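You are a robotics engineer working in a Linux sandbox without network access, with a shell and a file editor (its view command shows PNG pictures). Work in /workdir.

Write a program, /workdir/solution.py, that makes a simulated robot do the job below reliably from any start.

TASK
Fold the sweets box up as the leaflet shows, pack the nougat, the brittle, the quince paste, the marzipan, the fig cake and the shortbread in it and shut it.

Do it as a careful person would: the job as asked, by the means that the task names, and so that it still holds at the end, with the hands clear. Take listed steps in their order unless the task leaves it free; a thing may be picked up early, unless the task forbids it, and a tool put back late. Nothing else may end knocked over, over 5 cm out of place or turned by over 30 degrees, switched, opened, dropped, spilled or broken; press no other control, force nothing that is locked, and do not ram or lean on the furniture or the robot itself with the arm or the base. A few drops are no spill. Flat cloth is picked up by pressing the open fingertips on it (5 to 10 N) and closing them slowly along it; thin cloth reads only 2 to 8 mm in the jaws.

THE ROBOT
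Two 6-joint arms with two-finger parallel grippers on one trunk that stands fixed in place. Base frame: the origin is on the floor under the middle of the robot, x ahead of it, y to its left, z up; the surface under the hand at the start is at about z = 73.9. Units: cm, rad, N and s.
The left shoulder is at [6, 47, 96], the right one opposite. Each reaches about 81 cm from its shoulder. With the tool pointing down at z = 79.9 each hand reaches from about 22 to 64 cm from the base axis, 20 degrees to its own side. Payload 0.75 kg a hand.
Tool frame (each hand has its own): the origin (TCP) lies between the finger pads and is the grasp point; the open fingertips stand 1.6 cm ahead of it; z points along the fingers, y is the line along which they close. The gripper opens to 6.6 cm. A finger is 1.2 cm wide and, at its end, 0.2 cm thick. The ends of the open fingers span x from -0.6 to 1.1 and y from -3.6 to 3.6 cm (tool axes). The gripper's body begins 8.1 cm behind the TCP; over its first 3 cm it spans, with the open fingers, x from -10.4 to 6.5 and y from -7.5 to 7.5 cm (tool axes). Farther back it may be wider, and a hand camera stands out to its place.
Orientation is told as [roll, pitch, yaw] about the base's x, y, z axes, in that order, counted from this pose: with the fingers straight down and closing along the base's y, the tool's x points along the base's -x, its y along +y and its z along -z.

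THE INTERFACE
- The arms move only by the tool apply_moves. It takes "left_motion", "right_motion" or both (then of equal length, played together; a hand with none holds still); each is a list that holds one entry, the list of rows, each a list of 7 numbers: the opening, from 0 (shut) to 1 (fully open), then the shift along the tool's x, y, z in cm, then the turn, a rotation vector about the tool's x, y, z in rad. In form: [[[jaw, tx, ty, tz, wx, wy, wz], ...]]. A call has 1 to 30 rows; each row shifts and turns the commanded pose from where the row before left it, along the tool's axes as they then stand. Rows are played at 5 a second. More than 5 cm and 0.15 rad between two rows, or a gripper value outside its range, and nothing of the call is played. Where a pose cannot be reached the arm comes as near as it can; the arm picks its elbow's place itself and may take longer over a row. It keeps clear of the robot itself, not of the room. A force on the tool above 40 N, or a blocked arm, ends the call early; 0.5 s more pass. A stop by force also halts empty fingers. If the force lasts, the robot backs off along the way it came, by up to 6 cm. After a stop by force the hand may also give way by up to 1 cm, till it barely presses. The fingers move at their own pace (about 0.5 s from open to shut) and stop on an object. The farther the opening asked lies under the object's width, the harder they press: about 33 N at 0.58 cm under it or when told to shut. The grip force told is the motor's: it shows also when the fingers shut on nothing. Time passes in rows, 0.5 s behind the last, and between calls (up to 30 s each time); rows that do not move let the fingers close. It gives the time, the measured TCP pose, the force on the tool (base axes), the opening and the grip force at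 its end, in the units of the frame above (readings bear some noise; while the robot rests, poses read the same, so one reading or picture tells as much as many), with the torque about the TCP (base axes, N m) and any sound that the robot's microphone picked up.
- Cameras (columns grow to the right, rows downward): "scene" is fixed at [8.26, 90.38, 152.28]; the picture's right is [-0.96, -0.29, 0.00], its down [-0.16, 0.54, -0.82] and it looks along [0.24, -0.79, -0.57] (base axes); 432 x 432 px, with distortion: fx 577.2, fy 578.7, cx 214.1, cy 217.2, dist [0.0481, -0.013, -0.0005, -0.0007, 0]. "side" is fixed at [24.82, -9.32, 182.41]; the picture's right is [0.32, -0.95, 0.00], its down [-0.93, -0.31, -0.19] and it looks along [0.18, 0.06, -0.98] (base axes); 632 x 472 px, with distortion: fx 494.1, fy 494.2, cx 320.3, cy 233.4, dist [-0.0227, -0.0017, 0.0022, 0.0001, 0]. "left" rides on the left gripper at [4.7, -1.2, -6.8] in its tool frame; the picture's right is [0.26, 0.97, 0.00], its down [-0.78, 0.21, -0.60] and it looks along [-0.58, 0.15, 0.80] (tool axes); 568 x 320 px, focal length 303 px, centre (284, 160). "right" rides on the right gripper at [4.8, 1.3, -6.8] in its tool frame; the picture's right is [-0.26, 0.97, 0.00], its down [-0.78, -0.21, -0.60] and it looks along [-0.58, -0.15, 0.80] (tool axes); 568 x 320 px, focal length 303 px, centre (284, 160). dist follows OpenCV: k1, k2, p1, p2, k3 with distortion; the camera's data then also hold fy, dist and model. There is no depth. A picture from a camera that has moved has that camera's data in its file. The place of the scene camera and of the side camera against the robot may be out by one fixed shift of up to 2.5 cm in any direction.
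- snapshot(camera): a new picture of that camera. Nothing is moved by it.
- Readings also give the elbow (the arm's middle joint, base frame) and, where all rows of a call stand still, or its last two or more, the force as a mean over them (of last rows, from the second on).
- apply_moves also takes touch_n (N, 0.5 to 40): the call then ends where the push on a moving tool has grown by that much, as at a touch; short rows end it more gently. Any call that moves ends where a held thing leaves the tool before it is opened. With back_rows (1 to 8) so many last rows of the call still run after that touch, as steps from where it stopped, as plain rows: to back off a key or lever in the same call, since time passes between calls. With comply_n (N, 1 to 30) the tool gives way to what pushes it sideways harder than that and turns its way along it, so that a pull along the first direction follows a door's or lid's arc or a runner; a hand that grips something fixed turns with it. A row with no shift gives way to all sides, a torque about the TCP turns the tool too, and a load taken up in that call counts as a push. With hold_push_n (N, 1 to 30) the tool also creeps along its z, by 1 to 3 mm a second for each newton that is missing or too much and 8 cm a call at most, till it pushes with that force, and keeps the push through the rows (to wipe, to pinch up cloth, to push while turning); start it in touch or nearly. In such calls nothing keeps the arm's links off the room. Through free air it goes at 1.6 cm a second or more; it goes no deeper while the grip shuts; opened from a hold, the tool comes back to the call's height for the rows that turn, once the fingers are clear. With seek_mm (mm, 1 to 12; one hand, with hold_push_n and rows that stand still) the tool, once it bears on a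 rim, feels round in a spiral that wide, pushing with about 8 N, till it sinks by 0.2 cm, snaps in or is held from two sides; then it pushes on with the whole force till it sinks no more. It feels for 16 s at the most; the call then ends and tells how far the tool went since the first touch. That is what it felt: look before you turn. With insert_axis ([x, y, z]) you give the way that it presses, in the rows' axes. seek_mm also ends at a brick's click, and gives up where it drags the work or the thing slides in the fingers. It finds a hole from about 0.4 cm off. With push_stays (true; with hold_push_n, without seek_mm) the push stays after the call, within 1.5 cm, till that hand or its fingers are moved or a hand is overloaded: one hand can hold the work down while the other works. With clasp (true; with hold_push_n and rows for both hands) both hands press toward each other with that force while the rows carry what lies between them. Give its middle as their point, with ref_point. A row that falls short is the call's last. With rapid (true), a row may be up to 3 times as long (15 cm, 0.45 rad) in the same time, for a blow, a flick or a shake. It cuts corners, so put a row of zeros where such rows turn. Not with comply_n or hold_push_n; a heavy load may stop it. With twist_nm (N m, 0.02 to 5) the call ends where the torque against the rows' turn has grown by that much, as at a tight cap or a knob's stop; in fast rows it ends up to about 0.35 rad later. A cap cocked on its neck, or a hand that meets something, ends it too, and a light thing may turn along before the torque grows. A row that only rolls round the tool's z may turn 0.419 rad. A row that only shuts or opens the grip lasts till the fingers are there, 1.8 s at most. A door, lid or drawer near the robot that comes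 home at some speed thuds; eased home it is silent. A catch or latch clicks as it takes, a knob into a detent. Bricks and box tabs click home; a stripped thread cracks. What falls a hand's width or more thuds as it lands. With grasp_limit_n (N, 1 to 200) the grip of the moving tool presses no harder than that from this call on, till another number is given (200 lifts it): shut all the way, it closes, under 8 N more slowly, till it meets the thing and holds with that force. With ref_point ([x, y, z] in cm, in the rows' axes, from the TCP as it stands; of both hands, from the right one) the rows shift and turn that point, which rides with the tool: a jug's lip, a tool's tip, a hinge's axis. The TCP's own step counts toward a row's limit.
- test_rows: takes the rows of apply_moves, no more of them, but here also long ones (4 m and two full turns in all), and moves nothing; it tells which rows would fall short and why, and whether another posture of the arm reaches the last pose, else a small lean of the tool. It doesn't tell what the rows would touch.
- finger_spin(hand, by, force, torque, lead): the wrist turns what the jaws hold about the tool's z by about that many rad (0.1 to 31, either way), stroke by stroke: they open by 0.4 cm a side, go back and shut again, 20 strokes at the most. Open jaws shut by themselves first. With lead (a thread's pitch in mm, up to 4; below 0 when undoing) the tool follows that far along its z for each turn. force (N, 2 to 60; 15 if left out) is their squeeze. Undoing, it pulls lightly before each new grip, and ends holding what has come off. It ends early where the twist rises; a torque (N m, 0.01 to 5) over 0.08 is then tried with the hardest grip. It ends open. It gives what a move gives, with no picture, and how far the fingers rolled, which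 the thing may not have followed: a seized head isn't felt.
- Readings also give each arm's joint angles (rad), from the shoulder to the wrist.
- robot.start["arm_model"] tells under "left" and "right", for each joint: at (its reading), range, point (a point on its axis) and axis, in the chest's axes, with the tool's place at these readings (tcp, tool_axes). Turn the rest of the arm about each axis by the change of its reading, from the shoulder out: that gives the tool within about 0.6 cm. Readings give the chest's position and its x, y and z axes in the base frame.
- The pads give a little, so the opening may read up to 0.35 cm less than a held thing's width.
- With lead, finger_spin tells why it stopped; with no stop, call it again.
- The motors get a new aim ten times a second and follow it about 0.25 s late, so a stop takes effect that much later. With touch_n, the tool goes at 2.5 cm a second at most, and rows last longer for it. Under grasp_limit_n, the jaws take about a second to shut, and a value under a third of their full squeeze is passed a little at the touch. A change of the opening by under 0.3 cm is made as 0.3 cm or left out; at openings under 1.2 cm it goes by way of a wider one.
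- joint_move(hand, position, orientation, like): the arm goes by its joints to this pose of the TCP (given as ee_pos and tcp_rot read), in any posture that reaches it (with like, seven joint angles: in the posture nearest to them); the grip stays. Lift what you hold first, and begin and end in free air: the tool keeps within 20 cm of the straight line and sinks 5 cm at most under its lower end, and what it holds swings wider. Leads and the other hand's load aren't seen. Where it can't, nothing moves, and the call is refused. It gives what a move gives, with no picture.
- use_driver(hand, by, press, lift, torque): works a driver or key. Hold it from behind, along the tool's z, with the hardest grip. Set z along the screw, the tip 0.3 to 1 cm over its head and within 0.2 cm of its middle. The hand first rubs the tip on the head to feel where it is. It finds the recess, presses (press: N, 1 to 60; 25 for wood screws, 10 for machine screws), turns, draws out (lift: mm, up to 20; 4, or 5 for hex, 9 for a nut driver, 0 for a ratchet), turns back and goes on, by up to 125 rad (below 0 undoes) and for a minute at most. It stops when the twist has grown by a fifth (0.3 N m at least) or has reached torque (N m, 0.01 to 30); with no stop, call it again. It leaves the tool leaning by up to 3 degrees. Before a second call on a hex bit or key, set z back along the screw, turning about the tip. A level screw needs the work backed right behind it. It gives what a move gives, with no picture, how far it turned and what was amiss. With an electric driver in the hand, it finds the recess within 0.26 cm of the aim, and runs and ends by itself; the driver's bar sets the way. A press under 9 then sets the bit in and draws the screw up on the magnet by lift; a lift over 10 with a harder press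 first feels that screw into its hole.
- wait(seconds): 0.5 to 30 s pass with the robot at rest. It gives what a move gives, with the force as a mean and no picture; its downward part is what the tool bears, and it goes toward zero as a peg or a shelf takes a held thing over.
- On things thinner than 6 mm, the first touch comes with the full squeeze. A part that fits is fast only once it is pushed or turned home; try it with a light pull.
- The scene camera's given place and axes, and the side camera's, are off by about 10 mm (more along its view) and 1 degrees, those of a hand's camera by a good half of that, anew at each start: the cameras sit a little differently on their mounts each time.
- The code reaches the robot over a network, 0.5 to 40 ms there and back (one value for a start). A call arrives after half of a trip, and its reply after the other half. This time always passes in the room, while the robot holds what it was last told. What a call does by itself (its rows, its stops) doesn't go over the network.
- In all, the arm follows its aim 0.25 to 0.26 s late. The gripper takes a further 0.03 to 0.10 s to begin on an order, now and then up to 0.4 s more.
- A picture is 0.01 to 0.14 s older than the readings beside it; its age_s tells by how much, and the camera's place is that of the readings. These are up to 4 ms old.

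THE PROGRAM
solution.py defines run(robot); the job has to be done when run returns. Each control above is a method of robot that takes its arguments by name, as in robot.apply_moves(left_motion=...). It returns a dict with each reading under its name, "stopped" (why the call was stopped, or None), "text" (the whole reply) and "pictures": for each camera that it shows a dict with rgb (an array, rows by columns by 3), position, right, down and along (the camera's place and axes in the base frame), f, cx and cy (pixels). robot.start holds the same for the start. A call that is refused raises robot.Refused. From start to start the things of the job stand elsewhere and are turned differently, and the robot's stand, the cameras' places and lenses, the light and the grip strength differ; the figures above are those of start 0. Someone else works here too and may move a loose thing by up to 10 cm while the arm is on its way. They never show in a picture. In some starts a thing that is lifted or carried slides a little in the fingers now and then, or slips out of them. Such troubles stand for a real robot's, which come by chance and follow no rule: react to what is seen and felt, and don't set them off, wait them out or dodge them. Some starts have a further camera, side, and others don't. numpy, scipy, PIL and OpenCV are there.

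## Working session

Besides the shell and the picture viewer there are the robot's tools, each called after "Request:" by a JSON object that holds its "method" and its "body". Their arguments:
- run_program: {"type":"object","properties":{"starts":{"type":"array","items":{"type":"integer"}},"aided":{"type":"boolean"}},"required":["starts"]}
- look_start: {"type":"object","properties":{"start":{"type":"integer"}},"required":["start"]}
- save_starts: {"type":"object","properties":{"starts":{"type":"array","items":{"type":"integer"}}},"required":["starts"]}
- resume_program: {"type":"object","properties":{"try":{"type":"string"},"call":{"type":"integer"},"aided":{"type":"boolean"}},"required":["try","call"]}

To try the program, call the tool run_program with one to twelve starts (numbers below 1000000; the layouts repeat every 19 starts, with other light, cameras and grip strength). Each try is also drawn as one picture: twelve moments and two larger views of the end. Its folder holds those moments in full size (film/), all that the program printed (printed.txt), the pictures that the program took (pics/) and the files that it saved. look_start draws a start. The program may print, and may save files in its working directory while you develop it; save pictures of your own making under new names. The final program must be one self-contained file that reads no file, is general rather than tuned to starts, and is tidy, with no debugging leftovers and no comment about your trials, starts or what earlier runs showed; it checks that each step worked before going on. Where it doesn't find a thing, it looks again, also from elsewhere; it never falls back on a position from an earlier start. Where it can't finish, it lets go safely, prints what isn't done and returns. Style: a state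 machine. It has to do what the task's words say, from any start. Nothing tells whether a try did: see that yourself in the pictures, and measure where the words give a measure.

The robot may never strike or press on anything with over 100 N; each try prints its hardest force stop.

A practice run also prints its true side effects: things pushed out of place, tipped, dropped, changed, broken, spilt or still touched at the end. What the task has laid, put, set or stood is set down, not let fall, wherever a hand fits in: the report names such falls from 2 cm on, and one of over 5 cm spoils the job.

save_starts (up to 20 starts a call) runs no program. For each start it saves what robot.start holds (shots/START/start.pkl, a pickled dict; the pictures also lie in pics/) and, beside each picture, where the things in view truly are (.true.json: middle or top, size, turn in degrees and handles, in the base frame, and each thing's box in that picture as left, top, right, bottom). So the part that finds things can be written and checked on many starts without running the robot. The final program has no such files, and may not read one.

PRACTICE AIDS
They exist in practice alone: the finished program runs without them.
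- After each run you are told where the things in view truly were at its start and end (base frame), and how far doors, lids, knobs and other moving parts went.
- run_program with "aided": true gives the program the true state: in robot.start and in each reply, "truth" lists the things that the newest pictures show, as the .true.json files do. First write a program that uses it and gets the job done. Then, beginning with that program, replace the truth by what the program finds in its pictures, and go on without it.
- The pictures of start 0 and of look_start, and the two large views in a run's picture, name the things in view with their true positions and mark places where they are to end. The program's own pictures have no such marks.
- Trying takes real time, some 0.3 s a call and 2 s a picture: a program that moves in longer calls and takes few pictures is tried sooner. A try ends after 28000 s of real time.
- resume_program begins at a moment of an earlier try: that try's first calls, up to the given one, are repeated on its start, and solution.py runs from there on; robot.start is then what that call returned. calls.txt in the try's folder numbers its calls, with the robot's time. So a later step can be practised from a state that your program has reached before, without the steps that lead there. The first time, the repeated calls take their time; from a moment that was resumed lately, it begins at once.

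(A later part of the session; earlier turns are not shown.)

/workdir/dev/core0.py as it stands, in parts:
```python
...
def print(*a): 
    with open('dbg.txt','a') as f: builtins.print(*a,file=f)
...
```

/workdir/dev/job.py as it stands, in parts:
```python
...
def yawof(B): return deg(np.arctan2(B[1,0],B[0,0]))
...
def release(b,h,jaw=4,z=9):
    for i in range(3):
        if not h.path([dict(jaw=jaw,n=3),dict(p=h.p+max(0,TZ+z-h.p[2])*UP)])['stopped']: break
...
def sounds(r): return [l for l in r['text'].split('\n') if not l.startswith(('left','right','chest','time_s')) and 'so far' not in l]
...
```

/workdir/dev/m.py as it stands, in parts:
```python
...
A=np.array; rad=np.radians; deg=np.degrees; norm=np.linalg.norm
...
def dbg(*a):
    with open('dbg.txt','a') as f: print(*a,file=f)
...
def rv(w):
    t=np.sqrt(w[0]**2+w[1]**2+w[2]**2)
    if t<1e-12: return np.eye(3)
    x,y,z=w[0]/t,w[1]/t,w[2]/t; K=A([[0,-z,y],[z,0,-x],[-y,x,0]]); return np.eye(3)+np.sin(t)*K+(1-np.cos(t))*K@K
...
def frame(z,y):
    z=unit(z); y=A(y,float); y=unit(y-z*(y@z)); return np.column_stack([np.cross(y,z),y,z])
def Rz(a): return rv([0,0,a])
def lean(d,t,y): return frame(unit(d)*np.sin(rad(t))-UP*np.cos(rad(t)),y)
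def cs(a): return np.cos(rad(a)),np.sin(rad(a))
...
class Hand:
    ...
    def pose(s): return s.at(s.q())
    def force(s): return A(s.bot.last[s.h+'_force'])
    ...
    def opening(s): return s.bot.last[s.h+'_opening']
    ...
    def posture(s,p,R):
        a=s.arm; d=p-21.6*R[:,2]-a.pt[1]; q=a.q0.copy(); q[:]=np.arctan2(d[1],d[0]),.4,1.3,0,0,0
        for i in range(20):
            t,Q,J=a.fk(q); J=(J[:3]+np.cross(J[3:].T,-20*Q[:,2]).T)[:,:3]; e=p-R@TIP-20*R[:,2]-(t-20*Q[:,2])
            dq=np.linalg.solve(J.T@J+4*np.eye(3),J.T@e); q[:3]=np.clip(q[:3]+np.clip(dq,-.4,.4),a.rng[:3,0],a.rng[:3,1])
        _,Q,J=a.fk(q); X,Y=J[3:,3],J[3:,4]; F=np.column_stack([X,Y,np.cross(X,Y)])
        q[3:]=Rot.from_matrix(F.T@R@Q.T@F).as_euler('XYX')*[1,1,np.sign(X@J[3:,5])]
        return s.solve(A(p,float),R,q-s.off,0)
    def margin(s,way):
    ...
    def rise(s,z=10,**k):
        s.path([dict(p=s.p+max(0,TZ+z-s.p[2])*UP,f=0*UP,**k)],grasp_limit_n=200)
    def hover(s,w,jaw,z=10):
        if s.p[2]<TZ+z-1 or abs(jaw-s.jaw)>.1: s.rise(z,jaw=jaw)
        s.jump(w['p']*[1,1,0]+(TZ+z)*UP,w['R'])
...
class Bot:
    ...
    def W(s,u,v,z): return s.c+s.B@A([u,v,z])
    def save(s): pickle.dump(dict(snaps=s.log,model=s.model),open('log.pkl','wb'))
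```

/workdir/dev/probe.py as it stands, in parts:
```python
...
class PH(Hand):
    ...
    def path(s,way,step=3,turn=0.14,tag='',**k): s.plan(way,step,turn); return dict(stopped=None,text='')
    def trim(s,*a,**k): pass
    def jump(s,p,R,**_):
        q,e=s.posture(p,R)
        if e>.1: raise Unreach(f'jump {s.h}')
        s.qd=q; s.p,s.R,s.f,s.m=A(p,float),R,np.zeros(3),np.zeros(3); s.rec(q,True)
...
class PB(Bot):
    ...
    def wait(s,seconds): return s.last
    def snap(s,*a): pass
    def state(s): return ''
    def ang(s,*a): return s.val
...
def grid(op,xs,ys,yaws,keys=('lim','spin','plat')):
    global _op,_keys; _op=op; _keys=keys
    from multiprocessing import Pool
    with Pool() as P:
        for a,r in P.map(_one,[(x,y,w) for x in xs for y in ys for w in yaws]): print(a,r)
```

```bash
cd /workdir
cat > dev/lid.py <<'E'
from job import *
def front(b,h,u=0,z=2.2,sg=None):
    """pose of a face grip on the front wall for box pose (c,B), tray tipped by a about the back hinge"""
    def at(c,B,a=0,**k):
        Q=B@rv([rad(a),0,0]); return dict(p=c+B@[0,-10.15,.15]+Q@[u,20.0,z],R=frame(-Q[:,2],Q[:,1]*sg),**k)
    if sg is None:
        m=[]
        for sg in (1,-1): m.append(abs(h.posture(**at(b.c,b.B))[0][5]))
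        sg=(1,-1)[int(np.argmin(m))]
    return at
def grab(b,h,at):
    w=at(b.c,b.B); h.hover(w,4,12); h.path([dict(p=w['p']+4.5*UP)]); h.trim(); h.path([dict(w,n=3),dict(jaw=0,n=3)],grasp_limit_n=200)
def slide(b,h,at,goal,yaw,up=.2):
    c0,y0=b.c.copy(),yawof(b.B); G=A([*goal,TZ]); p0=at(c0,b.B)['p']; p1=at(G,Rz(rad(yaw)))['p']; n=int(norm(p1-p0)/1.5+abs(yaw-y0)/4)+2; way=[]
    for t in np.arange(n+1)/n:
        B=Rz(rad(y0+t*(yaw-y0))); way.append(at(p0+t*(p1-p0)-at(O,B)['p']+up*UP,B))
    h.path(way+[at(G,Rz(rad(yaw)),n=2)]); b.c,b.B=G,Rz(rad(yaw))
def tip(b,goal,yaw,top=88,hold=3):
    h=b.R; at=front(b,h,z=1.4); grab(b,h,at); c,B=b.c.copy(),b.B.copy(); U=B[:,0]
    h.path([at(c,B,a,f=-5*min(1,a/50)*UP,m=U*.3*min(1,a/20)) for a in np.linspace(5,top,14)]+[dict(n=5*hold)]); b.snap('scene'); print('tipped',h.opening(),h.force().round(),b.state())
    h.path([at(c,B,a,f=O) for a in np.linspace(top-6,0,13)]); b.c,b.B=c,B; slide(b,h,at,goal,yaw); release(b,h,4,12); b.snap('right'); b.snap('scene'); print('tip',b.state())
class Lid:
    def __init__(s,b,be,la=0):
        s.U,V=b.B[:,0],b.B[:,1]; d=lambda a:-V*cs(a)[0]+UP*cs(a)[1]; s.H=b.W(0,-10.15,.15)+4.9*d(be); s.e=d(be+la); s.n=d(be+la+90)
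    def at(s,sd,a,r,t,tau=0,sg=1,**k):
        """sd=+-1 wing, 0 flap; r from its crease, t along it"""
        o,x,H=(sd*s.U,s.e,s.H+sd*9.7*s.U) if sd else (s.e,s.U,s.H+19.3*s.e)
        w=o*cs(a)[0]+s.n*cs(a)[1]; N=s.n*cs(a)[0]-o*cs(a)[1]
        return dict(p=H+t*x+r*w,R=frame(-w*cs(tau)[0]-x*cs(tau)[1],sg*N),**k)
    def axis(s,sd): return np.cross(sd*s.U if sd else s.e,s.n)
PART={-1:'right lid wing',1:'left lid wing',0:'lid flap'}
def lidnow(b): return b.truth.get('back wall',{}).get('now',0),b.truth.get('lid',{}).get('now',0)
def best(h,way):
    m=[h.margin(way(sg)) for sg in (1,-1)]; dbg('margins',m); return (1,-1)[int(np.argmax(m))]
def reach(h,w,jaw,d=7):
    back=lambda x,**k:dict(p=w['p']-x*w['R'][:,2],R=w['R'],**k)
    h.path([dict(jaw=jaw)]); h.jump(**back(d+1.5)); h.path([back(d-1.5)]); h.trim(); h.path([back(0,n=3),dict(jaw=0,n=4)],grasp_limit_n=200)
def leave(h,jaw=3,d=6):
    for i in range(3):
        if not h.path([dict(jaw=jaw,n=3),dict(p=h.p-d*h.R[:,2],f=O)])['stopped']: break
def lift_part(b,sd,tau,top,t,r=1.2,be=None):
    h=b.R; L=Lid(b,*(be or lidnow(b))); out=[]; see=lambda g:out.append((g,h.opening(),b.ang(PART[sd])))
    way=lambda sg:[L.at(sd,a,r,t,tau,sg,m=L.axis(sd)*.4*min(1,a/60)) for a in np.linspace(0,top,12)]
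    sg=best(h,way); reach(h,way(sg)[0],5); see('grip'); h.path(way(sg)[1:]+[dict(n=5)]); see('top')
    h.path([L.at(sd,a,r,t,tau,sg,f=O) for a in np.linspace(top-8,top*.55,6)]); leave(h); see('rest'); h.rise(24); print('lift',sd,*out,b.state())
def press_part(b,sd,a0,t,top=138,hold=6,r=3.0,be=None,end=25):
    h=b.R; be,la=be or lidnow(b); F=Lid(b,0); out=[]; see=lambda g:out.append((g,h.opening(),round(h.force()[2]),b.ang(PART[sd])))
    down=lambda sg:[Lid(b,be*(1-x),la*(1-x)).at(sd,a0+x*(90-a0),r,t,0,sg,f=-2*x*UP) for x in np.linspace(0,1,6)]
    over=lambda sg:[F.at(sd,a,r,t,0,sg,f=-(2+8*(a-90)/50)*UP,m=F.axis(sd)*.15) for a in np.linspace(97,top,6)]
    sg=best(h,lambda sg:down(sg)+over(sg)); reach(h,down(sg)[0],3.5,5); see('grip'); h.path(down(sg)[1:]+over(sg)); see('over'); R=h.R
    h.path([dict(F.at(sd,a,r,t),R=R,f=-P*UP) for a,P in ((146,12),(154,15),(162,18),(168,20),(168,20))]); see('press')
    b.last=b.r.wait(seconds=hold); see('held')
    h.path([dict(F.at(sd,148,r,t),R=R,f=-6*UP,n=2)]+[F.at(sd,a,r,t,0,sg,f=O) for a in np.linspace(top-7,93,6)]+[Lid(b,x).at(sd,93,r,t,0,sg) for x in np.linspace(0,end,4)]); leave(h,2.5,5); see('rest'); h.rise(20); print('press',sd,*out,b.state())
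def centre(G,yaw,u=0): return A(G)-(Rz(rad(yaw))@[u,9.85,0])[:2]
E
cat > /tmp/t4.py <<'E'
import sys; sys.path.insert(0,'/workdir/dev')
from probe import *
import lid; lid.dbg=m.dbg
from lid import *
def op(sd,tau,what):
  def f(b):
    b.c=A([*centre(b.c[:2],yawof(b.B)),TZ]); b.truth={}
    if 'l' in what: b.stage='lift'; lift_part(b,sd,tau,125 if sd else 110,14 if sd else 0,be=(45,0))
    if 'p' in what: b.stage='press'; press_part(b,sd,62,11 if sd else 0,be=(20,0))
  return f
for sd,tau,what,yaws in ((-1,50,'l',(15,25,35)),(-1,65,'l',(15,25,35)),(1,50,'l',(0,8,16)),(1,65,'l',(0,8,16)),(-1,0,'p',(15,25,35)),(1,0,'p',(0,8,16)),(0,0,'lp',(8,20,32))):
    print(sd,tau,what); grid(op(sd,tau,what),(30,),(-5.5,),yaws,('lim','spin','plat','leaf','rad'))
E
python3 /tmp/t4.py
```

```text
-1 50 l
(30, -5.5, 15) lim=14.3(liftr2) plat=4.3(liftr) leaf=25(liftr) rad=12.5(liftr) spin=-9.1(liftr)
(30, -5.5, 25) lim=29.8(liftr2) plat=6.7(liftr) leaf=19.3(liftr) rad=20.6(liftr) spin=-7.8(liftr)
(30, -5.5, 35) lim=30.4(liftr4) plat=12.1(liftr) leaf=13.5(liftr) rad=28.4(liftr) spin=-6.5(liftr)
-1 65 l
(30, -5.5, 15) lim=25.1(liftr2) plat=5.8(liftr) leaf=25.7(liftr) rad=18.1(liftr) spin=-4.1(liftr)
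(30, -5.5, 25) lim=30.4(liftr4) plat=8.8(liftr) leaf=19.3(liftr) rad=26.2(liftr) spin=-3(liftr)
(30, -5.5, 35) lim=30.4(liftr4) plat=15.1(liftr) leaf=13.1(liftr) rad=34(liftr) spin=-2.7(liftr)
1 50 l
(30, -5.5, 0) lim=3.9(liftr4) plat=10.9(liftr) leaf=6.6(liftr) rad=25.6(liftr) spin=-4(liftr)
(30, -5.5, 8) FAIL lift jump 
(30, -5.5, 16) FAIL lift jump 
1 65 l
(30, -5.5, 0) lim=20.2(liftr4) plat=11.5(liftr) leaf=7.5(liftr) rad=27.8(liftr) spin=-4.6(liftr)
(30, -5.5, 8) lim=9.4(liftr4) plat=15.2(liftr) leaf=1.4(liftr) rad=33.5(liftr) spin=-4.4(liftr)
(30, -5.5, 16) FAIL lift jump 
-1 0 p
(30, -5.5, 15) lim=15.1(pressr2) plat=2.4(pressr) leaf=13.1(pressr) rad=12.7(pressr) spin=-20.3(pressr)
(30, -5.5, 25) lim=17.8(pressr1) plat=4.1(pressr) leaf=7.3(pressr) rad=15.1(pressr) spin=-30.3(pressr)
(30, -5.5, 35) lim=7.9(pressr1) plat=7.1(pressr) leaf=2.3(pressr) rad=19.9(pressr) spin=-48.8(pressr)
1 0 p
(30, -5.5, 0) lim=19.6(pressr2) plat=2.1(pressr) leaf=9.3(pressr) rad=15.7(pressr) spin=-32.5(pressr)
(30, -5.5, 8) lim=17.6(pressr4) plat=3.8(pressr) leaf=5.6(pressr) rad=20.3(pressr) spin=-7.6(pressr)
(30, -5.5, 16) lim=5(pressr4) plat=9(pressr) leaf=2.1(pressr) rad=25.4(pressr) spin=-11.3(pressr)
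0 0 lp
(30, -5.5, 8) lim=30.4(liftr4) plat=9.8(pressr) leaf=16.1(pressr) rad=29.5(liftr) spin=-14(pressr)
(30, -5.5, 20) lim=22.5(liftr4) plat=13.8(liftr) leaf=7.8(pressr) rad=36.7(liftr) spin=-12.4(pressr)
(30, -5.5, 32) lim=6(liftr4) plat=16.7(liftr) leaf=-0.1(pressr) rad=42.3(liftr) spin=-11.8(pressr)
```

```bash
cd /workdir; cat > solution.py <<'E'
import sys,time; sys.path.insert(0,'/workdir/dev')
from lid import *
def run(robot):
    b=Bot(robot,17); b.snap('scene'); b.snap('right'); L=b.L; R=b.R; G=(30.5,-5)
    def look(): b.snap('scene'); b.snap('left'); b.snap('right')
    try:
        L.path([dict(p=L.p+[0,16,7])]); R.rise(14)
        tip(b,centre(G,25),25)
        R.path([dict(p=R.p+[8,-12,14])]); look()
        at=front(b,L,z=2); grab(b,L,at); look(); print(L.opening(),b.state())
        lift_part(b,-1,55,122,14)
        slide(b,L,at,centre(G,6),6); look()
        lift_part(b,1,62,122,14)
        slide(b,L,at,centre(G,12),12); look()
        lift_part(b,0,0,115,0)
    except (Unreach,robot.Refused) as e: print('FAIL',e)
    finally: b.snap('scene'); b.snap('right'); print(b.state()); b.save()
E
cat > /tmp/s.py <<'E'
import sys; sys.path.insert(0,'/workdir/dev')
import lid
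lid.lidnow=lambda b:(45,0)
_s=lid.Bot.snap
def snap(s,*a):
    c=getattr(s,'c',None); B=getattr(s,'B',None); _s(s,*a)
    if c is not None: s.c,s.B=c,B
lid.Bot.snap=snap
sys.argv=sys.argv[0:]; import runpy; runpy.run_path('/workdir/dev/fake.py',run_name='__main__')
E
python3 /tmp/s.py 070_start17 2>&1 | cut -c1-150 | tail
```

```text
tipped 0.19 [ 2.  1. -2.] [34.3, -13.3, 74.1] 179.0 0 wt=91 iw=88 fw=89 rfe=90 ls=89 rs=89 lbe=77 lfe=90
tip [34.3, -13.3, 74.1] 179.0 0 wt=91 iw=88 fw=89 rfe=90 ls=89 rs=89 lbe=77 lfe=90
0.19 [34.3, -13.3, 74.1] 179.0 0 wt=91 iw=88 fw=89 rfe=90 ls=89 rs=89 lbe=77 lfe=90
lift -1 ('grip', 0.19, None) ('top', 0.19, None) ('rest', 3.0, None) [34.3, -13.3, 74.1] 179.0 0 wt=91? iw=88? fw=89? rfe=90? ls=89? rs=89? lbe=77? lf
lift 1 ('grip', 0.19, None) ('top', 0.19, None) ('rest', 3.0, None) [34.3, -13.3, 74.1] 179.0 0 wt=91? iw=88? fw=89? rfe=90? ls=89? rs=89? lbe=77? lfe
lift 0 ('grip', 0.19, None) ('top', 0.19, None) ('rest', 3.0, None) [34.3, -13.3, 74.1] 179.0 0 wt=91? iw=88? fw=89? rfe=90? ls=89? rs=89? lbe=77? lfe
[34.3, -13.3, 74.1] 179.0 0 wt=91 iw=88 fw=89 rfe=90 ls=89 rs=89 lbe=77 lfe=90
sim s 87.80000000000018
```

Request:
{"method": "resume_program", "body": {"try": "070_start17", "call": 502, "aided": true}}

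```text
start 17: the program ran to its end; ended at 621 s after 79 calls; force stops 0; side effects: sweets box front is still touched; sweets box inner is still touched; picture: runs/071_start17/film.png
truly, at the start (base frame, cm): sweets box middle [41.2, -15.1, 74.0], turned -179.0 degrees; nougat middle [28.4, 10.8, 74.8], turned 5.0 degrees; sweets box inside top [41.2, -15.3, 74.2], turned -179.0 degrees; brittle middle [29.3, 21.3, 74.8], turned -24.0 degrees; quince paste middle [39.0, 9.9, 74.8], turned -4.0 degrees; marzipan middle [40.4, 23.0, 74.8], turned -30.0 degrees; fig cake middle [56.7, 9.2, 74.8], turned 20.0 degrees; shortbread middle [48.5, 11.5, 74.8], turned 36.0 degrees; sweets box inner wall middle [40.9, 3.0, 74.0], turned to 0.0 degrees (shut 90.0, open 0.0); sweets box right side middle [28.6, -15.4, 74.0], turned to 0.0 degrees (shut 90.0, open 0.0); sweets box wall top middle [40.9, 0.3, 74.0], turned to -0.0 degrees (shut 90.0, open 0.0); sweets box right front ear middle [28.4, -2.6, 74.0], turned to -0.0 degrees (shut 90.0, open 0.0); sweets box front wall middle [41.0, -2.5, 74.0], turned to -0.0 degrees (shut 90.0, open 0.0); sweets box right back ear middle [28.8, -27.9, 74.0], turned to 0.0 degrees (shut 90.0, open 0.0); sweets box back wall middle [41.4, -27.8, 74.0], turned to -0.0 degrees (shut 90.0, open 0.0); sweets box left side middle [53.8, -14.9, 74.0], turned to 0.0 degrees (shut 90.0, open 0.0)
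truly, at the end (base frame, cm): sweets box middle [32.2, -14.5, 74.1], turned -168.0 degrees; nougat middle [28.4, 10.8, 74.8], turned 5.0 degrees; sweets box inside top [32.2, -14.7, 74.2], turned -168.0 degrees; brittle middle [29.3, 21.3, 74.8], turned -24.0 degrees; quince paste middle [39.0, 9.9, 74.8], turned -4.0 degrees; marzipan middle [40.4, 23.0, 74.8], turned -30.0 degrees; fig cake middle [56.7, 9.2, 74.8], turned 20.0 degrees; shortbread middle [48.5, 11.5, 74.8], turned 36.0 degrees; sweets box wall top middle [30.2, -4.9, 79.0], turned to 76.7 degrees (shut 90.0, open 0.0); sweets box inner wall middle [30.3, -5.2, 76.7], turned to 103.7 degrees (shut 90.0, open 0.0); sweets box front wall middle [30.2, -4.5, 76.5], turned to 89.7 degrees (shut 90.0, open 0.0); sweets box lid flap middle [38.5, -45.2, 87.7], turned to 59.4 degrees (shut 90.0, open 0.0); sweets box left side middle [42.2, -12.5, 76.5], turned to 88.6 degrees (shut 90.0, open 0.0); sweets box right side middle [22.2, -16.6, 76.5], turned to 88.8 degrees (shut 90.0, open 0.0); sweets box lid middle [36.8, -37.1, 80.7], turned to 10.7 degrees (shut 90.0, open 0.0); sweets box left back ear middle [41.6, -23.2, 76.6], turned to 78.9 degrees (shut 90.0, open 0.0)
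truly, parts that move: sweets box inner wall turns from 90 (shut) to 0 (open) degrees: 0 at the start, 0 to 107.2 on the way, 103.7 at the end; sweets box right side turns from 90 (shut) to 0 (open) degrees: 0 at the start, 0 to 89.4 on the way, 88.8 at the end; sweets box wall top turns from 90 (shut) to 0 (open) degrees: -0 at the start, -0 to 91.9 on the way, 76.7 at the end; sweets box right front ear turns from 90 (shut) to 0 (open) degrees: -0 at the start, -0 to 90.1 on the way, 89.6 at the end; sweets box front wall turns from 90 (shut) to 0 (open) degrees: -0 at the start, -0 to 90.5 on the way, 89.7 at the end; sweets box right back ear turns from 90 (shut) to 0 (open) degrees: 0 at the start, 0 to 81.2 on the way, 81.2 at the end; sweets box back wall turns from 90 (shut) to 0 (open) degrees: -0 at the start, -2.6 to 72.6 on the way, 20.7 at the end; sweets box left side turns from 90 (shut) to 0 (open) degrees: 0 at the start, 0 to 89.4 on the way, 88.6 at the end
tipped 1.26 [ 1. -0. 10.] [33.6, -25.4, 83.7] -177.0 73 wt=80 fw=90 iw=100 lfe=90 lbe=88 ls=89 rs=89 bw=73
tip [34.5, -13.7, 74.0] -156.0 0 wt=77 fw=90 iw=102 lfe=90? lbe=80 ls=89 rs=89 bw=21 rbe=81
0.83 [34.5, -13.5, 74.0] -156.0 0 wt=77 fw=90 iw=103 lfe=90? lbe=80 ls=89 rs=89 bw=21 rbe=81 l=9?
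lift -1 ('grip', 0.19, 0.4) ('top', 0.21, 121.3) ('rest', 3.01, 63.8) [34.5, -13.5, 74.0] -156.0 0 wt=77? fw=90? iw=103? lfe=90? lbe=80? ls=89? rs=89? bw=21? rbe=81? l=10? rlw=64?
lift 1 ('grip', 0.19, 0.2) ('top', 0.21, 120.9) ('rest', 2.99, 63.6) [31.8, -14.7, 74.0] -173.0 0 wt=77? fw=90? iw=104? lfe=90? lbe=78? ls=89? rs=89? bw=21? rbe=81? l=10? rlw=64? lf=-1? llw=64?
lift 0 ('grip', 0.19, -0.3) ('top', 0.21, 113.2) ('rest', 2.99, 59.4) [32.2, -14.5, 74.1] -168.0 0 wt=77? fw=90? iw=104? lfe=90? lbe=79? ls=89? rs=89? bw=21? rbe=81? l=11? rlw=64? lf=59? llw=64?
[32.2, -14.5, 74.1] -168.0 0 wt=77 fw=90 iw=104 lfe=90? lbe=79 ls=89 rs=89 bw=21? rbe=81? l=11 rlw=64? lf=59 llw=64?
```

```bash
cd /workdir; cut -c1-210 runs/071_start17/dbg.txt | head -32; grep -c . runs/071_start17/dbg.txt; grep heard runs/071_start17/dbg.txt
```

```text
     snap 0 scene  [34.3, -13.3, 74.1] 179.0 0 wt=91 fw=89 iw=88 lfe=90 lbe=77 ls=89 rs=89
     snap 1 right  [34.3, -13.3, 74.1] 179.0 0 wt=91 fw=89 iw=88 lfe=90 lbe=77 ls=89 rs=89
521.4 l  [33.7 14.1 90.7] e [ 0.  -0.   0.9] [-0.9 -0.2 -0.2] F [ 3. -3. -3.] -3 j 0.0 19.4
522.1 r  [ 39.9 -19.1  89.4] e [ 0. -0.  0.] [ 0.  -0.1  0. ] F [ 2.  2. -2.] -2 j 0.0 19.5
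523.1 r  [ 39.8 -19.1  89.4] e [-0.   0.   0.1] [-0.  -0.   0.1] F [ 2.  2. -1.] -3 j 4.0 0.1
525.3 r jump [34.2 -3.9 84.7] e [-0.3 -0.5 -1.2] [-1.5  1.  -0. ] F [-4. -6.  0.] -3 j 4.0 0.3
526.3 r  [34.3 -3.9 79. ] e [-0.2 -0.5 -1. ] [-1.   0.6 -0.2] F [1. 1. 2.] -2 j 4.0 0.0
527.0 r trim [34.3 -3.8 79.1] e [-0.2 -0.4 -0.8] [-1.1  0.6  0. ] F [ 1. -0. -4.] -2 j 4.0 0.0
527.8 r trim [34.4 -3.4 79.7] e [-0.1  0.  -0.2] [-0.1  0.1  0.3] F [ 1.  3. -2.] -2 j 4.0 0.1
530.3 r  [34.4 -3.1 75.7] e [-0.   0.3  0.3] [ 0.6 -0.1  0.1] F [-1. -2.  5.] -3 j 0.85 25.2
536.7 r  [ 33.7 -24.3  93.8] e [-0.4 -0.2 -0.3] [-1.6 -0.7  1.4] F [ 1. -0. 10.] -2 j 1.26 24.9
     snap 2 scene  [33.6, -25.4, 83.7] -177.0 73 wt=80 fw=90 iw=100 lfe=90 lbe=88 ls=89 rs=89 bw=73
539.9 r  [34.2 -3.2 75.8] e [-0.2  0.2  0.4] [ 0.9 -0.1  0.3] F [-4. -4.  4.] -2 j 0.85 24.4
543.3 r  [30.6 -4.8 75.7] e [0.1 0.2 0.3] [ 0.5 -0.4 -0.6] F [2. 3. 8.] -2 j 0.83 25.0
545.8 r  [30.4 -5.  86. ] e [-0.1  0.   0.1] [-0.  -0.1  0.1] F [ 1.  1. -3.] -2 j 4.03 0.1
     snap 3 right  [34.5, -13.7, 74.0] -156.0 0 wt=77 fw=90 iw=102 lfe=90? lbe=80 ls=89 rs=89 bw=21 rbe=81
     snap 4 scene  [34.5, -13.7, 74.0] -156.0 0 wt=77 fw=90 iw=102 lfe=90? lbe=80 ls=89 rs=89 bw=21 rbe=81
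547.9 r  [ 38.4 -16.7 100.2] e [-0.1  0.3  0.3] [ 0.  -0.1  0.2] F [-0.  1. -3.] -2 j 4.03 0.1
     snap 5 scene  [34.5, -13.7, 74.0] -156.0 0 wt=77 fw=90 iw=102 lfe=90? lbe=80 ls=89 rs=89? bw=21 rbe=81 l=9
     snap 6 left  [34.5, -13.7, 74.0] -156.0 0 wt=77 fw=90 iw=102 lfe=90? lbe=80 ls=89 rs=89? bw=21 rbe=81 l=9
     snap 7 right  [34.5, -13.7, 74.0] -156.0 0 wt=77 fw=90 iw=102 lfe=90? lbe=80 ls=89 rs=89? bw=21 rbe=81 l=9
549.2 l  [33.4 14.3 90.9] e [-0.3  0.1  1.1] [-1.  -0.1 -0.4] F [ 0.  0. -1.] -3 j 4.0 0.1
551.6 l jump [30.4 -4.3 84.6] e [-0.1  0.4 -1.3] [1.6 0.8 0. ] F [-4.  8. -1.] -1 j 4.0 0.0
552.6 l  [30.3 -4.2 79.5] e [-0.2  0.5 -1.1] [1.4 0.5 0.1] F [0. 0. 2.] -2 j 4.0 0.0
553.3 l trim [30.5 -4.6 79.8] e [-0.   0.1 -0.7] [ 0.4  0.4 -0.2] F [ 1. -0. -2.] -1 j 4.0 0.1
554.0 l trim [30.5 -4.5 80.1] e [-0.   0.2 -0.4] [0.5 0.1 0.1] F [  5. -10.  -2.] -2 j 4.0 0.0
556.4 l  [30.6 -4.7 76.2] e [0.1 0.  0.2] [ 0.  -0.2  0.2] F [-1.  3.  6.] -1 j 0.83 24.9
     snap 8 scene  [34.5, -13.5, 74.0] -156.0 0 wt=77 fw=90 iw=103 lfe=90? lbe=80 ls=89 rs=89 bw=21 rbe=81 l=9?
     snap 9 left  [34.5, -13.5, 74.0] -156.0 0 wt=77 fw=90 iw=103 lfe=90? lbe=80 ls=89 rs=89 bw=21 rbe=81 l=9?
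     snap 10 right  [34.5, -13.5, 74.0] -156.0 0 wt=77 fw=90 iw=103 lfe=90? lbe=80 ls=89 rs=89 bw=21 rbe=81 l=9?
margins [0.3679069643874503, -15.644937214810994]
557.3 r  [ 38.5 -16.7 100.6] e [-0.   0.3  0.7] [ 0.2 -0.3  0.4] F [3. 3. 0.] 5 j 5.04 0.0
82
```

View /workdir/runs/071_start17/film.png

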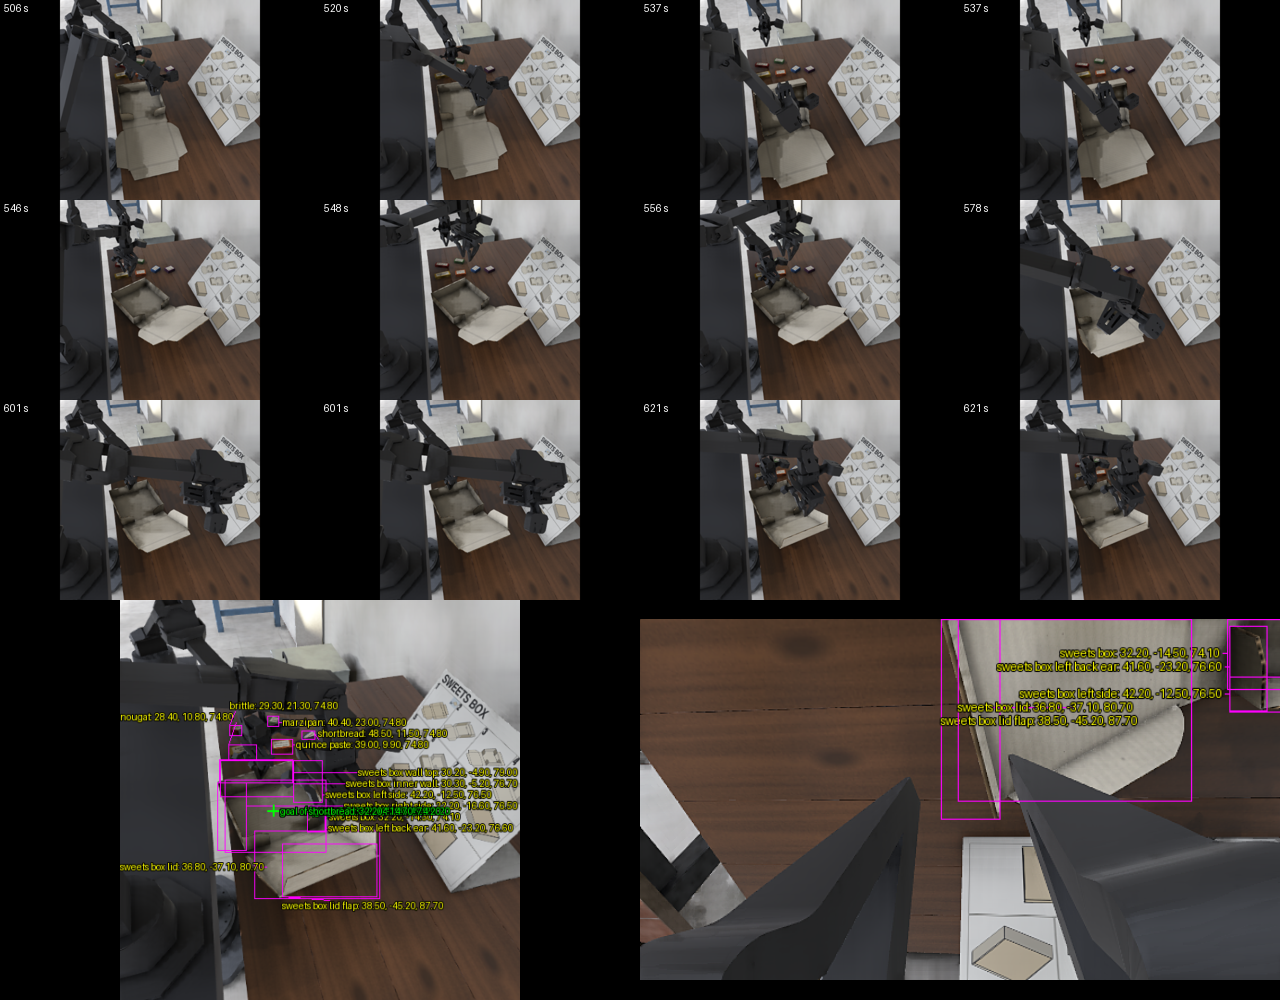

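```bash
cd /workdir; tail -1 runs/071_start17/calls.txt; cat >> dev/lid.py <<'E'
def sweep_at(b,psi,be=None,s=15,la0=10,**k):
    be=min(psi-la0,90) if be is None else be; L=Lid(b,be,psi-be); lam=np.interp(psi,[30,90,180],[78,72,20]); R=lean(b.B[:,1],lam,UP+b.B[:,1]*.01)
    return dict(p=L.H+s*L.e-.15*L.n,R=R if R[0,0]<0 else R@Rz(np.pi),**k)
def lstate(b,r=None):
    b.snap('scene'); b.snap('left'); t=b.truth
    print(*[f"{h.h[0]} {loc(b,h.pose()[0])} {h.force().round()}" for h in (b.L,b.R)],b.c[:2],*[''.join(w[0] for w in n.split())+f"={t[n]['now']:.0f}"+'?'*(b.when[n]<b.last['time_s']-.3) for n in ('back wall','lid','right lid wing','left lid wing','lid flap','wall top') if n in t],[s[:80] for s in sounds(r) if s] if r else '')
def raise_lid(b,top=110):
    h=b.R; be,la=lidnow(b); p0=be+la; w=sweep_at(b,p0-9,la0=la); V=b.B[:,1]; h.rise(22,jaw=0)
    h.jump(w['p']-9*V+14*UP,w['R']); h.path([dict(p=w['p']-9*V+1*UP),w])
    lstate(b,h.path([sweep_at(b,a,la0=la) for a in np.linspace(p0,top,14)]))
E
cat > solution.py <<'E'
import sys,time; sys.path.insert(0,'/workdir/dev')
from lid import *
def run(robot):
    b=Bot(robot,17); L=b.L; R=b.R; G=(30.5,-5); L.jaw=0
    def look(): b.snap('scene'); b.snap('left'); b.snap('right')
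    try:
        look(); b.truth.setdefault('back wall',dict(now=21)); b.when.setdefault('back wall',0); at=front(b,L,z=2)
        slide(b,L,at,centre(G,9),9); look()
        press_part(b,1,64,11,end=30)
        slide(b,L,at,centre(G,21),21); look()
        press_part(b,-1,64,11,end=30)
        slide(b,L,at,centre(G,14),14); look()
        press_part(b,0,59,0,end=45); look()
        raise_lid(b)
    except (Unreach,robot.Refused) as e: print('FAIL',e)
    finally: b.snap('scene'); b.snap('right'); print(b.state()); b.save()
E
sed -i 's/(45,0)/(21,10)/' /tmp/s.py; python3 /tmp/s.py 071_start17 2>&1 | cut -c1-150 | tail
```

```text
581 620.8 s snapshot
press 1 ('grip', 0.19, -2, 63.6) ('over', 0.19, -2, 63.6) ('press', 0.19, -2, 63.6) ('held', 0.19, -2, 63.6) ('rest', 2.5, -2, 63.6) [32.2, -14.5, 74.
press -1 ('grip', 0.19, -2, 63.8) ('over', 0.19, -2, 63.8) ('press', 0.19, -2, 63.8) ('held', 0.19, -2, 63.8) ('rest', 2.5, -2, 63.8) [32.2, -14.5, 74
press 0 ('grip', 0.19, -2, 59.4) ('over', 0.19, -2, 59.4) ('press', 0.19, -2, 59.4) ('held', 0.19, -2, 59.4) ('rest', 2.5, -2, 59.4) [32.2, -14.5, 74.
l [-0.1  9.8  1.7] [-2.  2.  1.] r [ 0.2 -5.2 19.6] [ 1.  0. -2.] [ 32.88 -14.56] bw=21 l=11 rlw=64 llw=64 lf=59 wt=77 []
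[32.2, -14.5, 74.1] -168.0 0 wt=77 fw=90 iw=104 lfe=90 lbe=79 ls=89 rs=89 bw=21 rbe=81 l=11 rlw=64 lf=59 llw=64
sim s 87.60000000000048
```

Request:
{"method": "resume_program", "body": {"try": "071_start17", "call": 581, "aided": true}}

```text
start 17: the program ran to its end; ended at 710 s after 74 calls; force stops 3, the hardest at 42 N; side effects: sweets box front is still touched; sweets box inner is still touched; picture: runs/072_start17/film.png
truly, at the start (base frame, cm): sweets box middle [41.2, -15.1, 74.0], turned -179.0 degrees; nougat middle [28.4, 10.8, 74.8], turned 5.0 degrees; sweets box inside top [41.2, -15.3, 74.2], turned -179.0 degrees; brittle middle [29.3, 21.3, 74.8], turned -24.0 degrees; quince paste middle [39.0, 9.9, 74.8], turned -4.0 degrees; marzipan middle [40.4, 23.0, 74.8], turned -30.0 degrees; fig cake middle [56.7, 9.2, 74.8], turned 20.0 degrees; shortbread middle [48.5, 11.5, 74.8], turned 36.0 degrees; sweets box inner wall middle [40.9, 3.0, 74.0], turned to 0.0 degrees (shut 90.0, open 0.0); sweets box right side middle [28.6, -15.4, 74.0], turned to 0.0 degrees (shut 90.0, open 0.0); sweets box wall top middle [40.9, 0.3, 74.0], turned to -0.0 degrees (shut 90.0, open 0.0); sweets box right front ear middle [28.4, -2.6, 74.0], turned to -0.0 degrees (shut 90.0, open 0.0); sweets box front wall middle [41.0, -2.5, 74.0], turned to -0.0 degrees (shut 90.0, open 0.0); sweets box right back ear middle [28.8, -27.9, 74.0], turned to 0.0 degrees (shut 90.0, open 0.0); sweets box back wall middle [41.4, -27.8, 74.0], turned to -0.0 degrees (shut 90.0, open 0.0); sweets box left side middle [53.8, -14.9, 74.0], turned to 0.0 degrees (shut 90.0, open 0.0)
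truly, at the end (base frame, cm): sweets box middle [33.0, -14.5, 74.1], turned -166.0 degrees; nougat middle [28.4, 10.8, 74.8], turned 5.0 degrees; sweets box inside top [33.1, -14.7, 74.3], turned -166.0 degrees; brittle middle [29.3, 21.3, 74.8], turned -24.0 degrees; quince paste middle [39.0, 9.9, 74.8], turned -4.0 degrees; marzipan middle [40.4, 23.0, 74.8], turned -30.0 degrees; fig cake middle [56.7, 9.2, 74.8], turned 20.0 degrees; shortbread middle [48.5, 11.5, 74.8], turned 36.0 degrees; sweets box wall top middle [30.7, -5.0, 79.2], turned to 74.0 degrees (shut 90.0, open 0.0); sweets box inner wall middle [30.8, -5.3, 76.8], turned to 106.2 degrees (shut 90.0, open 0.0); sweets box front wall middle [30.6, -4.7, 76.6], turned to 89.8 degrees (shut 90.0, open 0.0); sweets box left front ear middle [37.8, -3.3, 76.7], turned to 89.6 degrees (shut 90.0, open 0.0); sweets box lid flap middle [41.1, -48.0, 76.3], turned to 87.0 degrees (shut 90.0, open 0.0); sweets box left side middle [42.9, -12.2, 76.6], turned to 88.5 degrees (shut 90.0, open 0.0); sweets box right side middle [23.1, -16.9, 76.6], turned to 88.8 degrees (shut 90.0, open 0.0); sweets box lid middle [38.8, -38.6, 74.2], turned to 0.7 degrees (shut 90.0, open 0.0)
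truly, parts that move: sweets box inner wall turns from 90 (shut) to 0 (open) degrees: 0 at the start, 0 to 106.2 on the way, 106.2 at the end; sweets box right side turns from 90 (shut) to 0 (open) degrees: 0 at the start, 0 to 89.4 on the way, 88.8 at the end; sweets box wall top turns from 90 (shut) to 0 (open) degrees: -0 at the start, -0 to 90.9 on the way, 74 at the end; sweets box right front ear turns from 90 (shut) to 0 (open) degrees: -0 at the start, -0 to -0 on the way, -0 at the end; sweets box front wall turns from 90 (shut) to 0 (open) degrees: -0 at the start, -0 to 90.5 on the way, 89.8 at the end; sweets box right back ear turns from 90 (shut) to 0 (open) degrees: 0 at the start, 0 to 81.2 on the way, 81.1 at the end; sweets box back wall turns from 90 (shut) to 0 (open) degrees: -0 at the start, -0 to 72.6 on the way, 0.4 at the end; sweets box left side turns from 90 (shut) to 0 (open) degrees: 0 at the start, 0 to 89.4 on the way, 88.5 at the end
press 1 ('grip', 0.19, 0, 64.0) ('over', 0.5, 30, 100.9) ('press', 0.51, 2, 101.0) ('held', 0.51, 1, 101.0) ('rest', 2.5, -3, 63.6) [32.1, -14.8, 74.1] -171.0 0 wt=76? iw=104? fw=90? lf=59? ls=89? rs=89? l=5? lbe=78? bw=21? llw=64?
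press -1 ('grip', 0.0, 1, 63.8) ('over', 0.0, 2, 63.8) ('press', 0.0, 1, 63.8) ('held', 0.0, 0, 63.8) ('rest', 2.5, -3, 63.7) [33.8, -14.3, 74.1] -159.0 0 wt=76? iw=105? fw=90? lf=59? ls=89? rs=89? l=-1? lbe=78? llw=64? rlw=64? rbe=81?
press 0 ('grip', 0.19, 2, 57.0) ('over', 0.22, 13, 139.1) ('press', 0.67, 11, 156.5) ('held', 0.62, 10, 155.1) ('rest', 2.5, -3, 155.1) [33.0, -14.5, 74.1] -167.0 0 wt=74? iw=106? fw=90? lf=155? ls=88? rs=89? lbe=78? llw=64? rlw=64? rbe=81?
FAIL right [ 41.73 -52.31  71.93] 0.33 [-32.67  69.99  72.72  45.98 104.86 -66.19]
[33.0, -14.5, 74.1] -166.0 0 wt=74 iw=106 fw=90 lf=87 ls=88 rs=89 lbe=78? llw=64? rlw=64 rbe=81? lfe=90
```

```bash
cd /workdir; cut -c1-260 runs/072_start17/dbg.txt | grep -v "snap" | sed -n 1,34p; grep snap runs/072_start17/dbg.txt | cut -c1-130 | sed -n 4,26p
```

```text
622.5 l  [30.5 -5.1 76.2] e [-0.  -0.1  0.2] [-0.   0.1  1.1] F [-2.  2. 10.] -3 j 0.83 24.7
margins [0.2932507534712922, 0.32344265403530265]
623.6 r  [ 37.8 -44.6  98.3] e [-0.   0.   0.2] [ 0.  -0.  -0.1] F [-0.  0. -3.] 9 j 3.49 0.0
625.8 r jump [ 49.3 -31.5  87.8] e [-0.3 -0.2 -1. ] [-0.5  1.2 -0. ] F [-8. -6.  1.] 9 j 3.49 0.0
626.5 r  [ 48.2 -33.   85.1] e [-0.3 -0.1 -1.4] [-0.6  1.5  0.2] F [ 9.  5. -2.] 10 j 3.49 0.1
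627.2 r trim [ 48.4 -32.9  86.2] e [-0.2  0.  -0.3] [-0.2  0.5 -0.1] F [ 0. -1. -3.] 9 j 3.49 0.0
628.0 r trim [ 48.7 -33.   86.5] e [ 0.1 -0.   0. ] [0.1 0.1 0.2] F [ 6.  3. -2.] 9 j 3.49 0.2
630.1 r  [ 47.4 -34.8  84. ] e [0.  0.1 0.2] [ 0.1 -0.1  0. ] F [7. 4. 0.] 9 j 0.19 24.9
634.8 r  [ 45.5 -38.9  77.6] e [ 1.  -0.2  1.6] [ 0.8 -1.9 -0.8] F [-4. -2. 30.] 8 j 0.5 25.1
635.9 r  [ 45.5 -38.9  77.7] e [ 1.7 -0.   3. ] [ 1.1 -2.9 -0.8] F [-2. -0.  2.] 2 j 0.51 25.2 stopped in row 3 (right hand): the force on the tool passed its limit at 42 N (the readings are from after the stop); the commanded pose is now the measured one
646.2 r  [ 45.5 -35.3  85.3] e [0.1 0.  0.7] [ 0.5 -0.5 -0.3] F [-4. -2. -1.] 1 j 0.21 24.8
648.4 r  [ 44.9 -33.   89.7] e [ 0.3 -0.1  0.8] [ 0.1 -0.7 -0.1] F [ 1. -0. -3.] 0 j 2.5 0.0
649.4 r  [ 44.9 -33.   94.6] e [ 0.3 -0.1  0.7] [ 0.  -0.7 -0.2] F [ 1. -0. -3.] 0 j 2.5 0.1
651.5 l  [30.4 -5.1 76.3] e [-0.1 -0.1  0.2] [-0.2 -0.   0.4] F [ 2. -4. -0.] -3 j 0.83 25.0
margins [-0.021708805140927906, 0.2024782557560545]
652.6 r  [ 44.9 -32.9  94.8] e [ 0.3 -0.1  0.9] [ 0.1 -0.8 -0. ] F [ 2.  1. -2.] 0 j 3.5 0.1
655.3 r jump [ 28.6 -38.5  88.9] e [0.2 0.1 0.6] [ 1.  -0.9  0.3] F [ 2.  4. -1.] -1 j 3.5 0.1
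656.0 r  [ 30.2 -39.   86.3] e [0.1 0.1 0.4] [ 0.9 -0.4 -0.1] F [ 1. -0.  2.] -1 j 3.5 0.1
656.8 r trim [ 30.1 -39.2  85.9] e [ 0.1 -0.   0.1] [-0.  -0.4 -0. ] F [2. 0. 2.] 0 j 3.5 0.1
657.5 r trim [ 30.1 -39.1  85.8] e [-0.   0.  -0.1] [-0.1  0.5  0.5] F [-2. -1.  0.] 0 j 3.5 0.1
659.5 r  [ 32.1 -39.9  83. ] e [ 0.1  0.1 -0. ] [ 0.1  0.2 -0.2] F [-1.  1.  1.] 0 j 0.0 19.1
663.3 r  [ 36.4 -41.   75. ] e [ 0.2  0.1 -1.1] [ 1.1 -0.8 -0.5] F [-4. -1.  2.] 0 j 0.0 19.4
665.0 r  [ 37.  -40.8  74.2] e [ 0.1  0.1 -0.5] [ 1.  -1.1 -1.1] F [-2. -1.  1.] -1 j 0.0 20.9 stopped in row 5 (right hand): the force on the tool passed its limit at 40 N (the readings are from after the stop); the commanded pose is now the measured one
675.2 r  [ 33.7 -38.6  84.8] e [ 0.3 -0.1  0.2] [ 0.4 -0.8 -0.1] F [-3. -2. -0.] -1 j 0.0 19.2
676.9 r  [ 32.8 -36.2  89.2] e [ 0.1 -0.1  0.3] [ 0.4 -0.6  0.4] F [-0.  0. -3.] 0 j 2.5 0.1
677.9 r  [ 32.8 -36.2  94.3] e [ 0.1 -0.   0.4] [ 0.5 -0.7  0.1] F [ 1. -0. -3.] 0 j 2.5 0.1
679.9 l  [30.5 -5.3 76.5] e [ 0.  -0.3  0.4] [-0.6 -0.1  0.2] F [-3.  7.  0.] -3 j 0.83 24.6
margins [0.2720950380331981, -10.628406379705211]
680.9 r  [ 32.8 -36.1  94.4] e [0.1 0.  0.5] [ 0.6 -0.8  0.2] F [-0.  2. -4.] 0 j 3.5 0.0
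682.9 r jump [ 42.4 -53.   81.7] e [-0.1 -0.1 -0.2] [-0.2 -0.1  0.3] F [-4.  2.  1.] 2 j 3.5 0.0
683.7 r  [ 42.1 -51.5  79.3] e [ 0.  -0.2 -0. ] [-0.1 -0.2  0.2] F [ 0. -0.  2.] 1 j 3.5 0.0
684.4 r trim [ 42.  -51.3  79.3] e [-0.1  0.  -0. ] [ 0.3  0.  -0.1] F [ 4. -2. -3.] 1 j 3.5 0.0
687.0 r  [ 41.5 -49.3  76.3] e [-0.1  0.3 -0. ] [ 0.2 -0.1  0.2] F [1. 0. 2.] 1 j 0.19 25.3
690.8 r  [ 40.1 -46.3  75.5] e [-0.5 -0.4 -0.5] [ 1.9  1.1 -2.7] F [ 2. -4. 13.] 1 j 0.22 25.1
     snap 3 scene  [32.2, -14.6, 74.0] -169.0 0 wt=77 iw=104 fw=90 lf=59 ls=89 rs=89 l=10 lbe=79 bw=21?
     snap 4 left  [32.2, -14.6, 74.0] -169.0 0 wt=77 iw=104 fw=90 lf=59 ls=89 rs=89 l=10 lbe=79 bw=21?
     snap 5 right  [32.2, -14.6, 74.0] -169.0 0 wt=77 iw=104 fw=90 lf=59 ls=89 rs=89 l=10 lbe=79 bw=21?
     snap 6 right left lid wing [32.1, -14.7, 74.1] -170.0 0 wt=77 iw=104 fw=90 lf=59 ls=89 rs=89 l=10 lbe=79? bw=21? llw=64
     snap 7 right left lid wing [32.1, -14.7, 74.1] -170.0 0 wt=77 iw=104 fw=90 lf=59 ls=89 rs=89 lbe=79? bw=21? llw=101
     snap 8 right left lid wing [32.1, -14.8, 74.1] -170.0 0 wt=77 iw=104 fw=90 lf=59 ls=89 rs=89 lbe=79? bw=21? llw=101
     snap 9 right left lid wing [32.1, -14.8, 74.1] -170.0 0 wt=77 iw=104 fw=90 lf=59 ls=89 rs=89 lbe=79? bw=21? llw=101
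     snap 10 right left lid wing [32.1, -14.8, 74.1] -171.0 0 wt=76 iw=104 fw=90 lf=59? ls=89 rs=89 l=5 lbe=78 bw=21? llw=64
     snap 11 scene  [33.9, -14.1, 74.1] -159.0 0 wt=76 iw=104 fw=90 lf=59? ls=89 rs=89 l=5 lbe=78 bw=21? llw=64
     snap 12 left  [33.9, -14.1, 74.1] -159.0 0 wt=76 iw=104 fw=90 lf=59? ls=89 rs=89 l=5 lbe=78 bw=21? llw=64
     snap 13 right  [33.9, -14.1, 74.1] -159.0 0 wt=76 iw=104 fw=90 lf=59? ls=89 rs=89 l=5 lbe=78 bw=21? llw=64
     snap 14 right right lid wing [33.9, -14.1, 74.1] -159.0 0 wt=76 iw=104 fw=90 lf=59? ls=89 rs=89 l=5 lbe=78? bw=21? llw=64? rl
     snap 15 right right lid wing [33.9, -14.1, 74.1] -159.0 0 wt=76 iw=104 fw=90 lf=59 ls=89 rs=89 l=3 lbe=78? bw=21? llw=64? rlw
     snap 16 right right lid wing [34.0, -14.2, 74.1] -159.0 0 wt=76 iw=104 fw=90 lf=59 ls=89 rs=89? lbe=78? llw=64? rlw=64 rbe=81
     snap 17 right right lid wing [34.0, -14.2, 74.1] -158.0 0 wt=76 iw=104 fw=90 lf=59 ls=89 rs=89? lbe=78? llw=64? rlw=64 rbe=81
     snap 18 right right lid wing [33.8, -14.3, 74.1] -159.0 0 wt=76 iw=105 fw=90 lf=59? ls=89 rs=89 l=-1 lbe=78? llw=64? rlw=64 r
     snap 19 scene  [32.8, -14.7, 74.2] -166.0 0 wt=75 iw=105 fw=90 lf=59? ls=89 rs=89 l=-1? lbe=78 llw=64? rlw=64 rbe=81
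     snap 20 left  [32.9, -14.7, 74.2] -166.0 0 wt=75 iw=105 fw=90 lf=59? ls=89 rs=89 l=-1? lbe=78 llw=64? rlw=64 rbe=81
     snap 21 right  [32.9, -14.7, 74.2] -166.0 0 wt=75 iw=105 fw=90 lf=59? ls=89 rs=89 l=-1? lbe=78 llw=64? rlw=64 rbe=81
     snap 22 right lid flap [32.9, -14.7, 74.2] -166.0 1 wt=75 iw=105 fw=90 lf=57 ls=89 rs=89 lbe=78? llw=64? rlw=64 rbe=81?
     snap 23 right lid flap [33.0, -14.6, 74.1] -167.0 0 wt=75 iw=105 fw=90 lf=139 ls=89 rs=89? lbe=78? llw=64 rlw=64 rbe=81?
     snap 24 right lid flap [32.9, -14.6, 74.1] -167.0 0 wt=75 iw=105 fw=90 lf=156 ls=89 rs=89? lbe=78? llw=64 rlw=64 rbe=81?
     snap 25 right lid flap [33.0, -14.6, 74.1] -167.0 0 wt=75 iw=105 fw=90 lf=155 ls=89 rs=89? lbe=78? llw=64 rlw=64 rbe=81?
```

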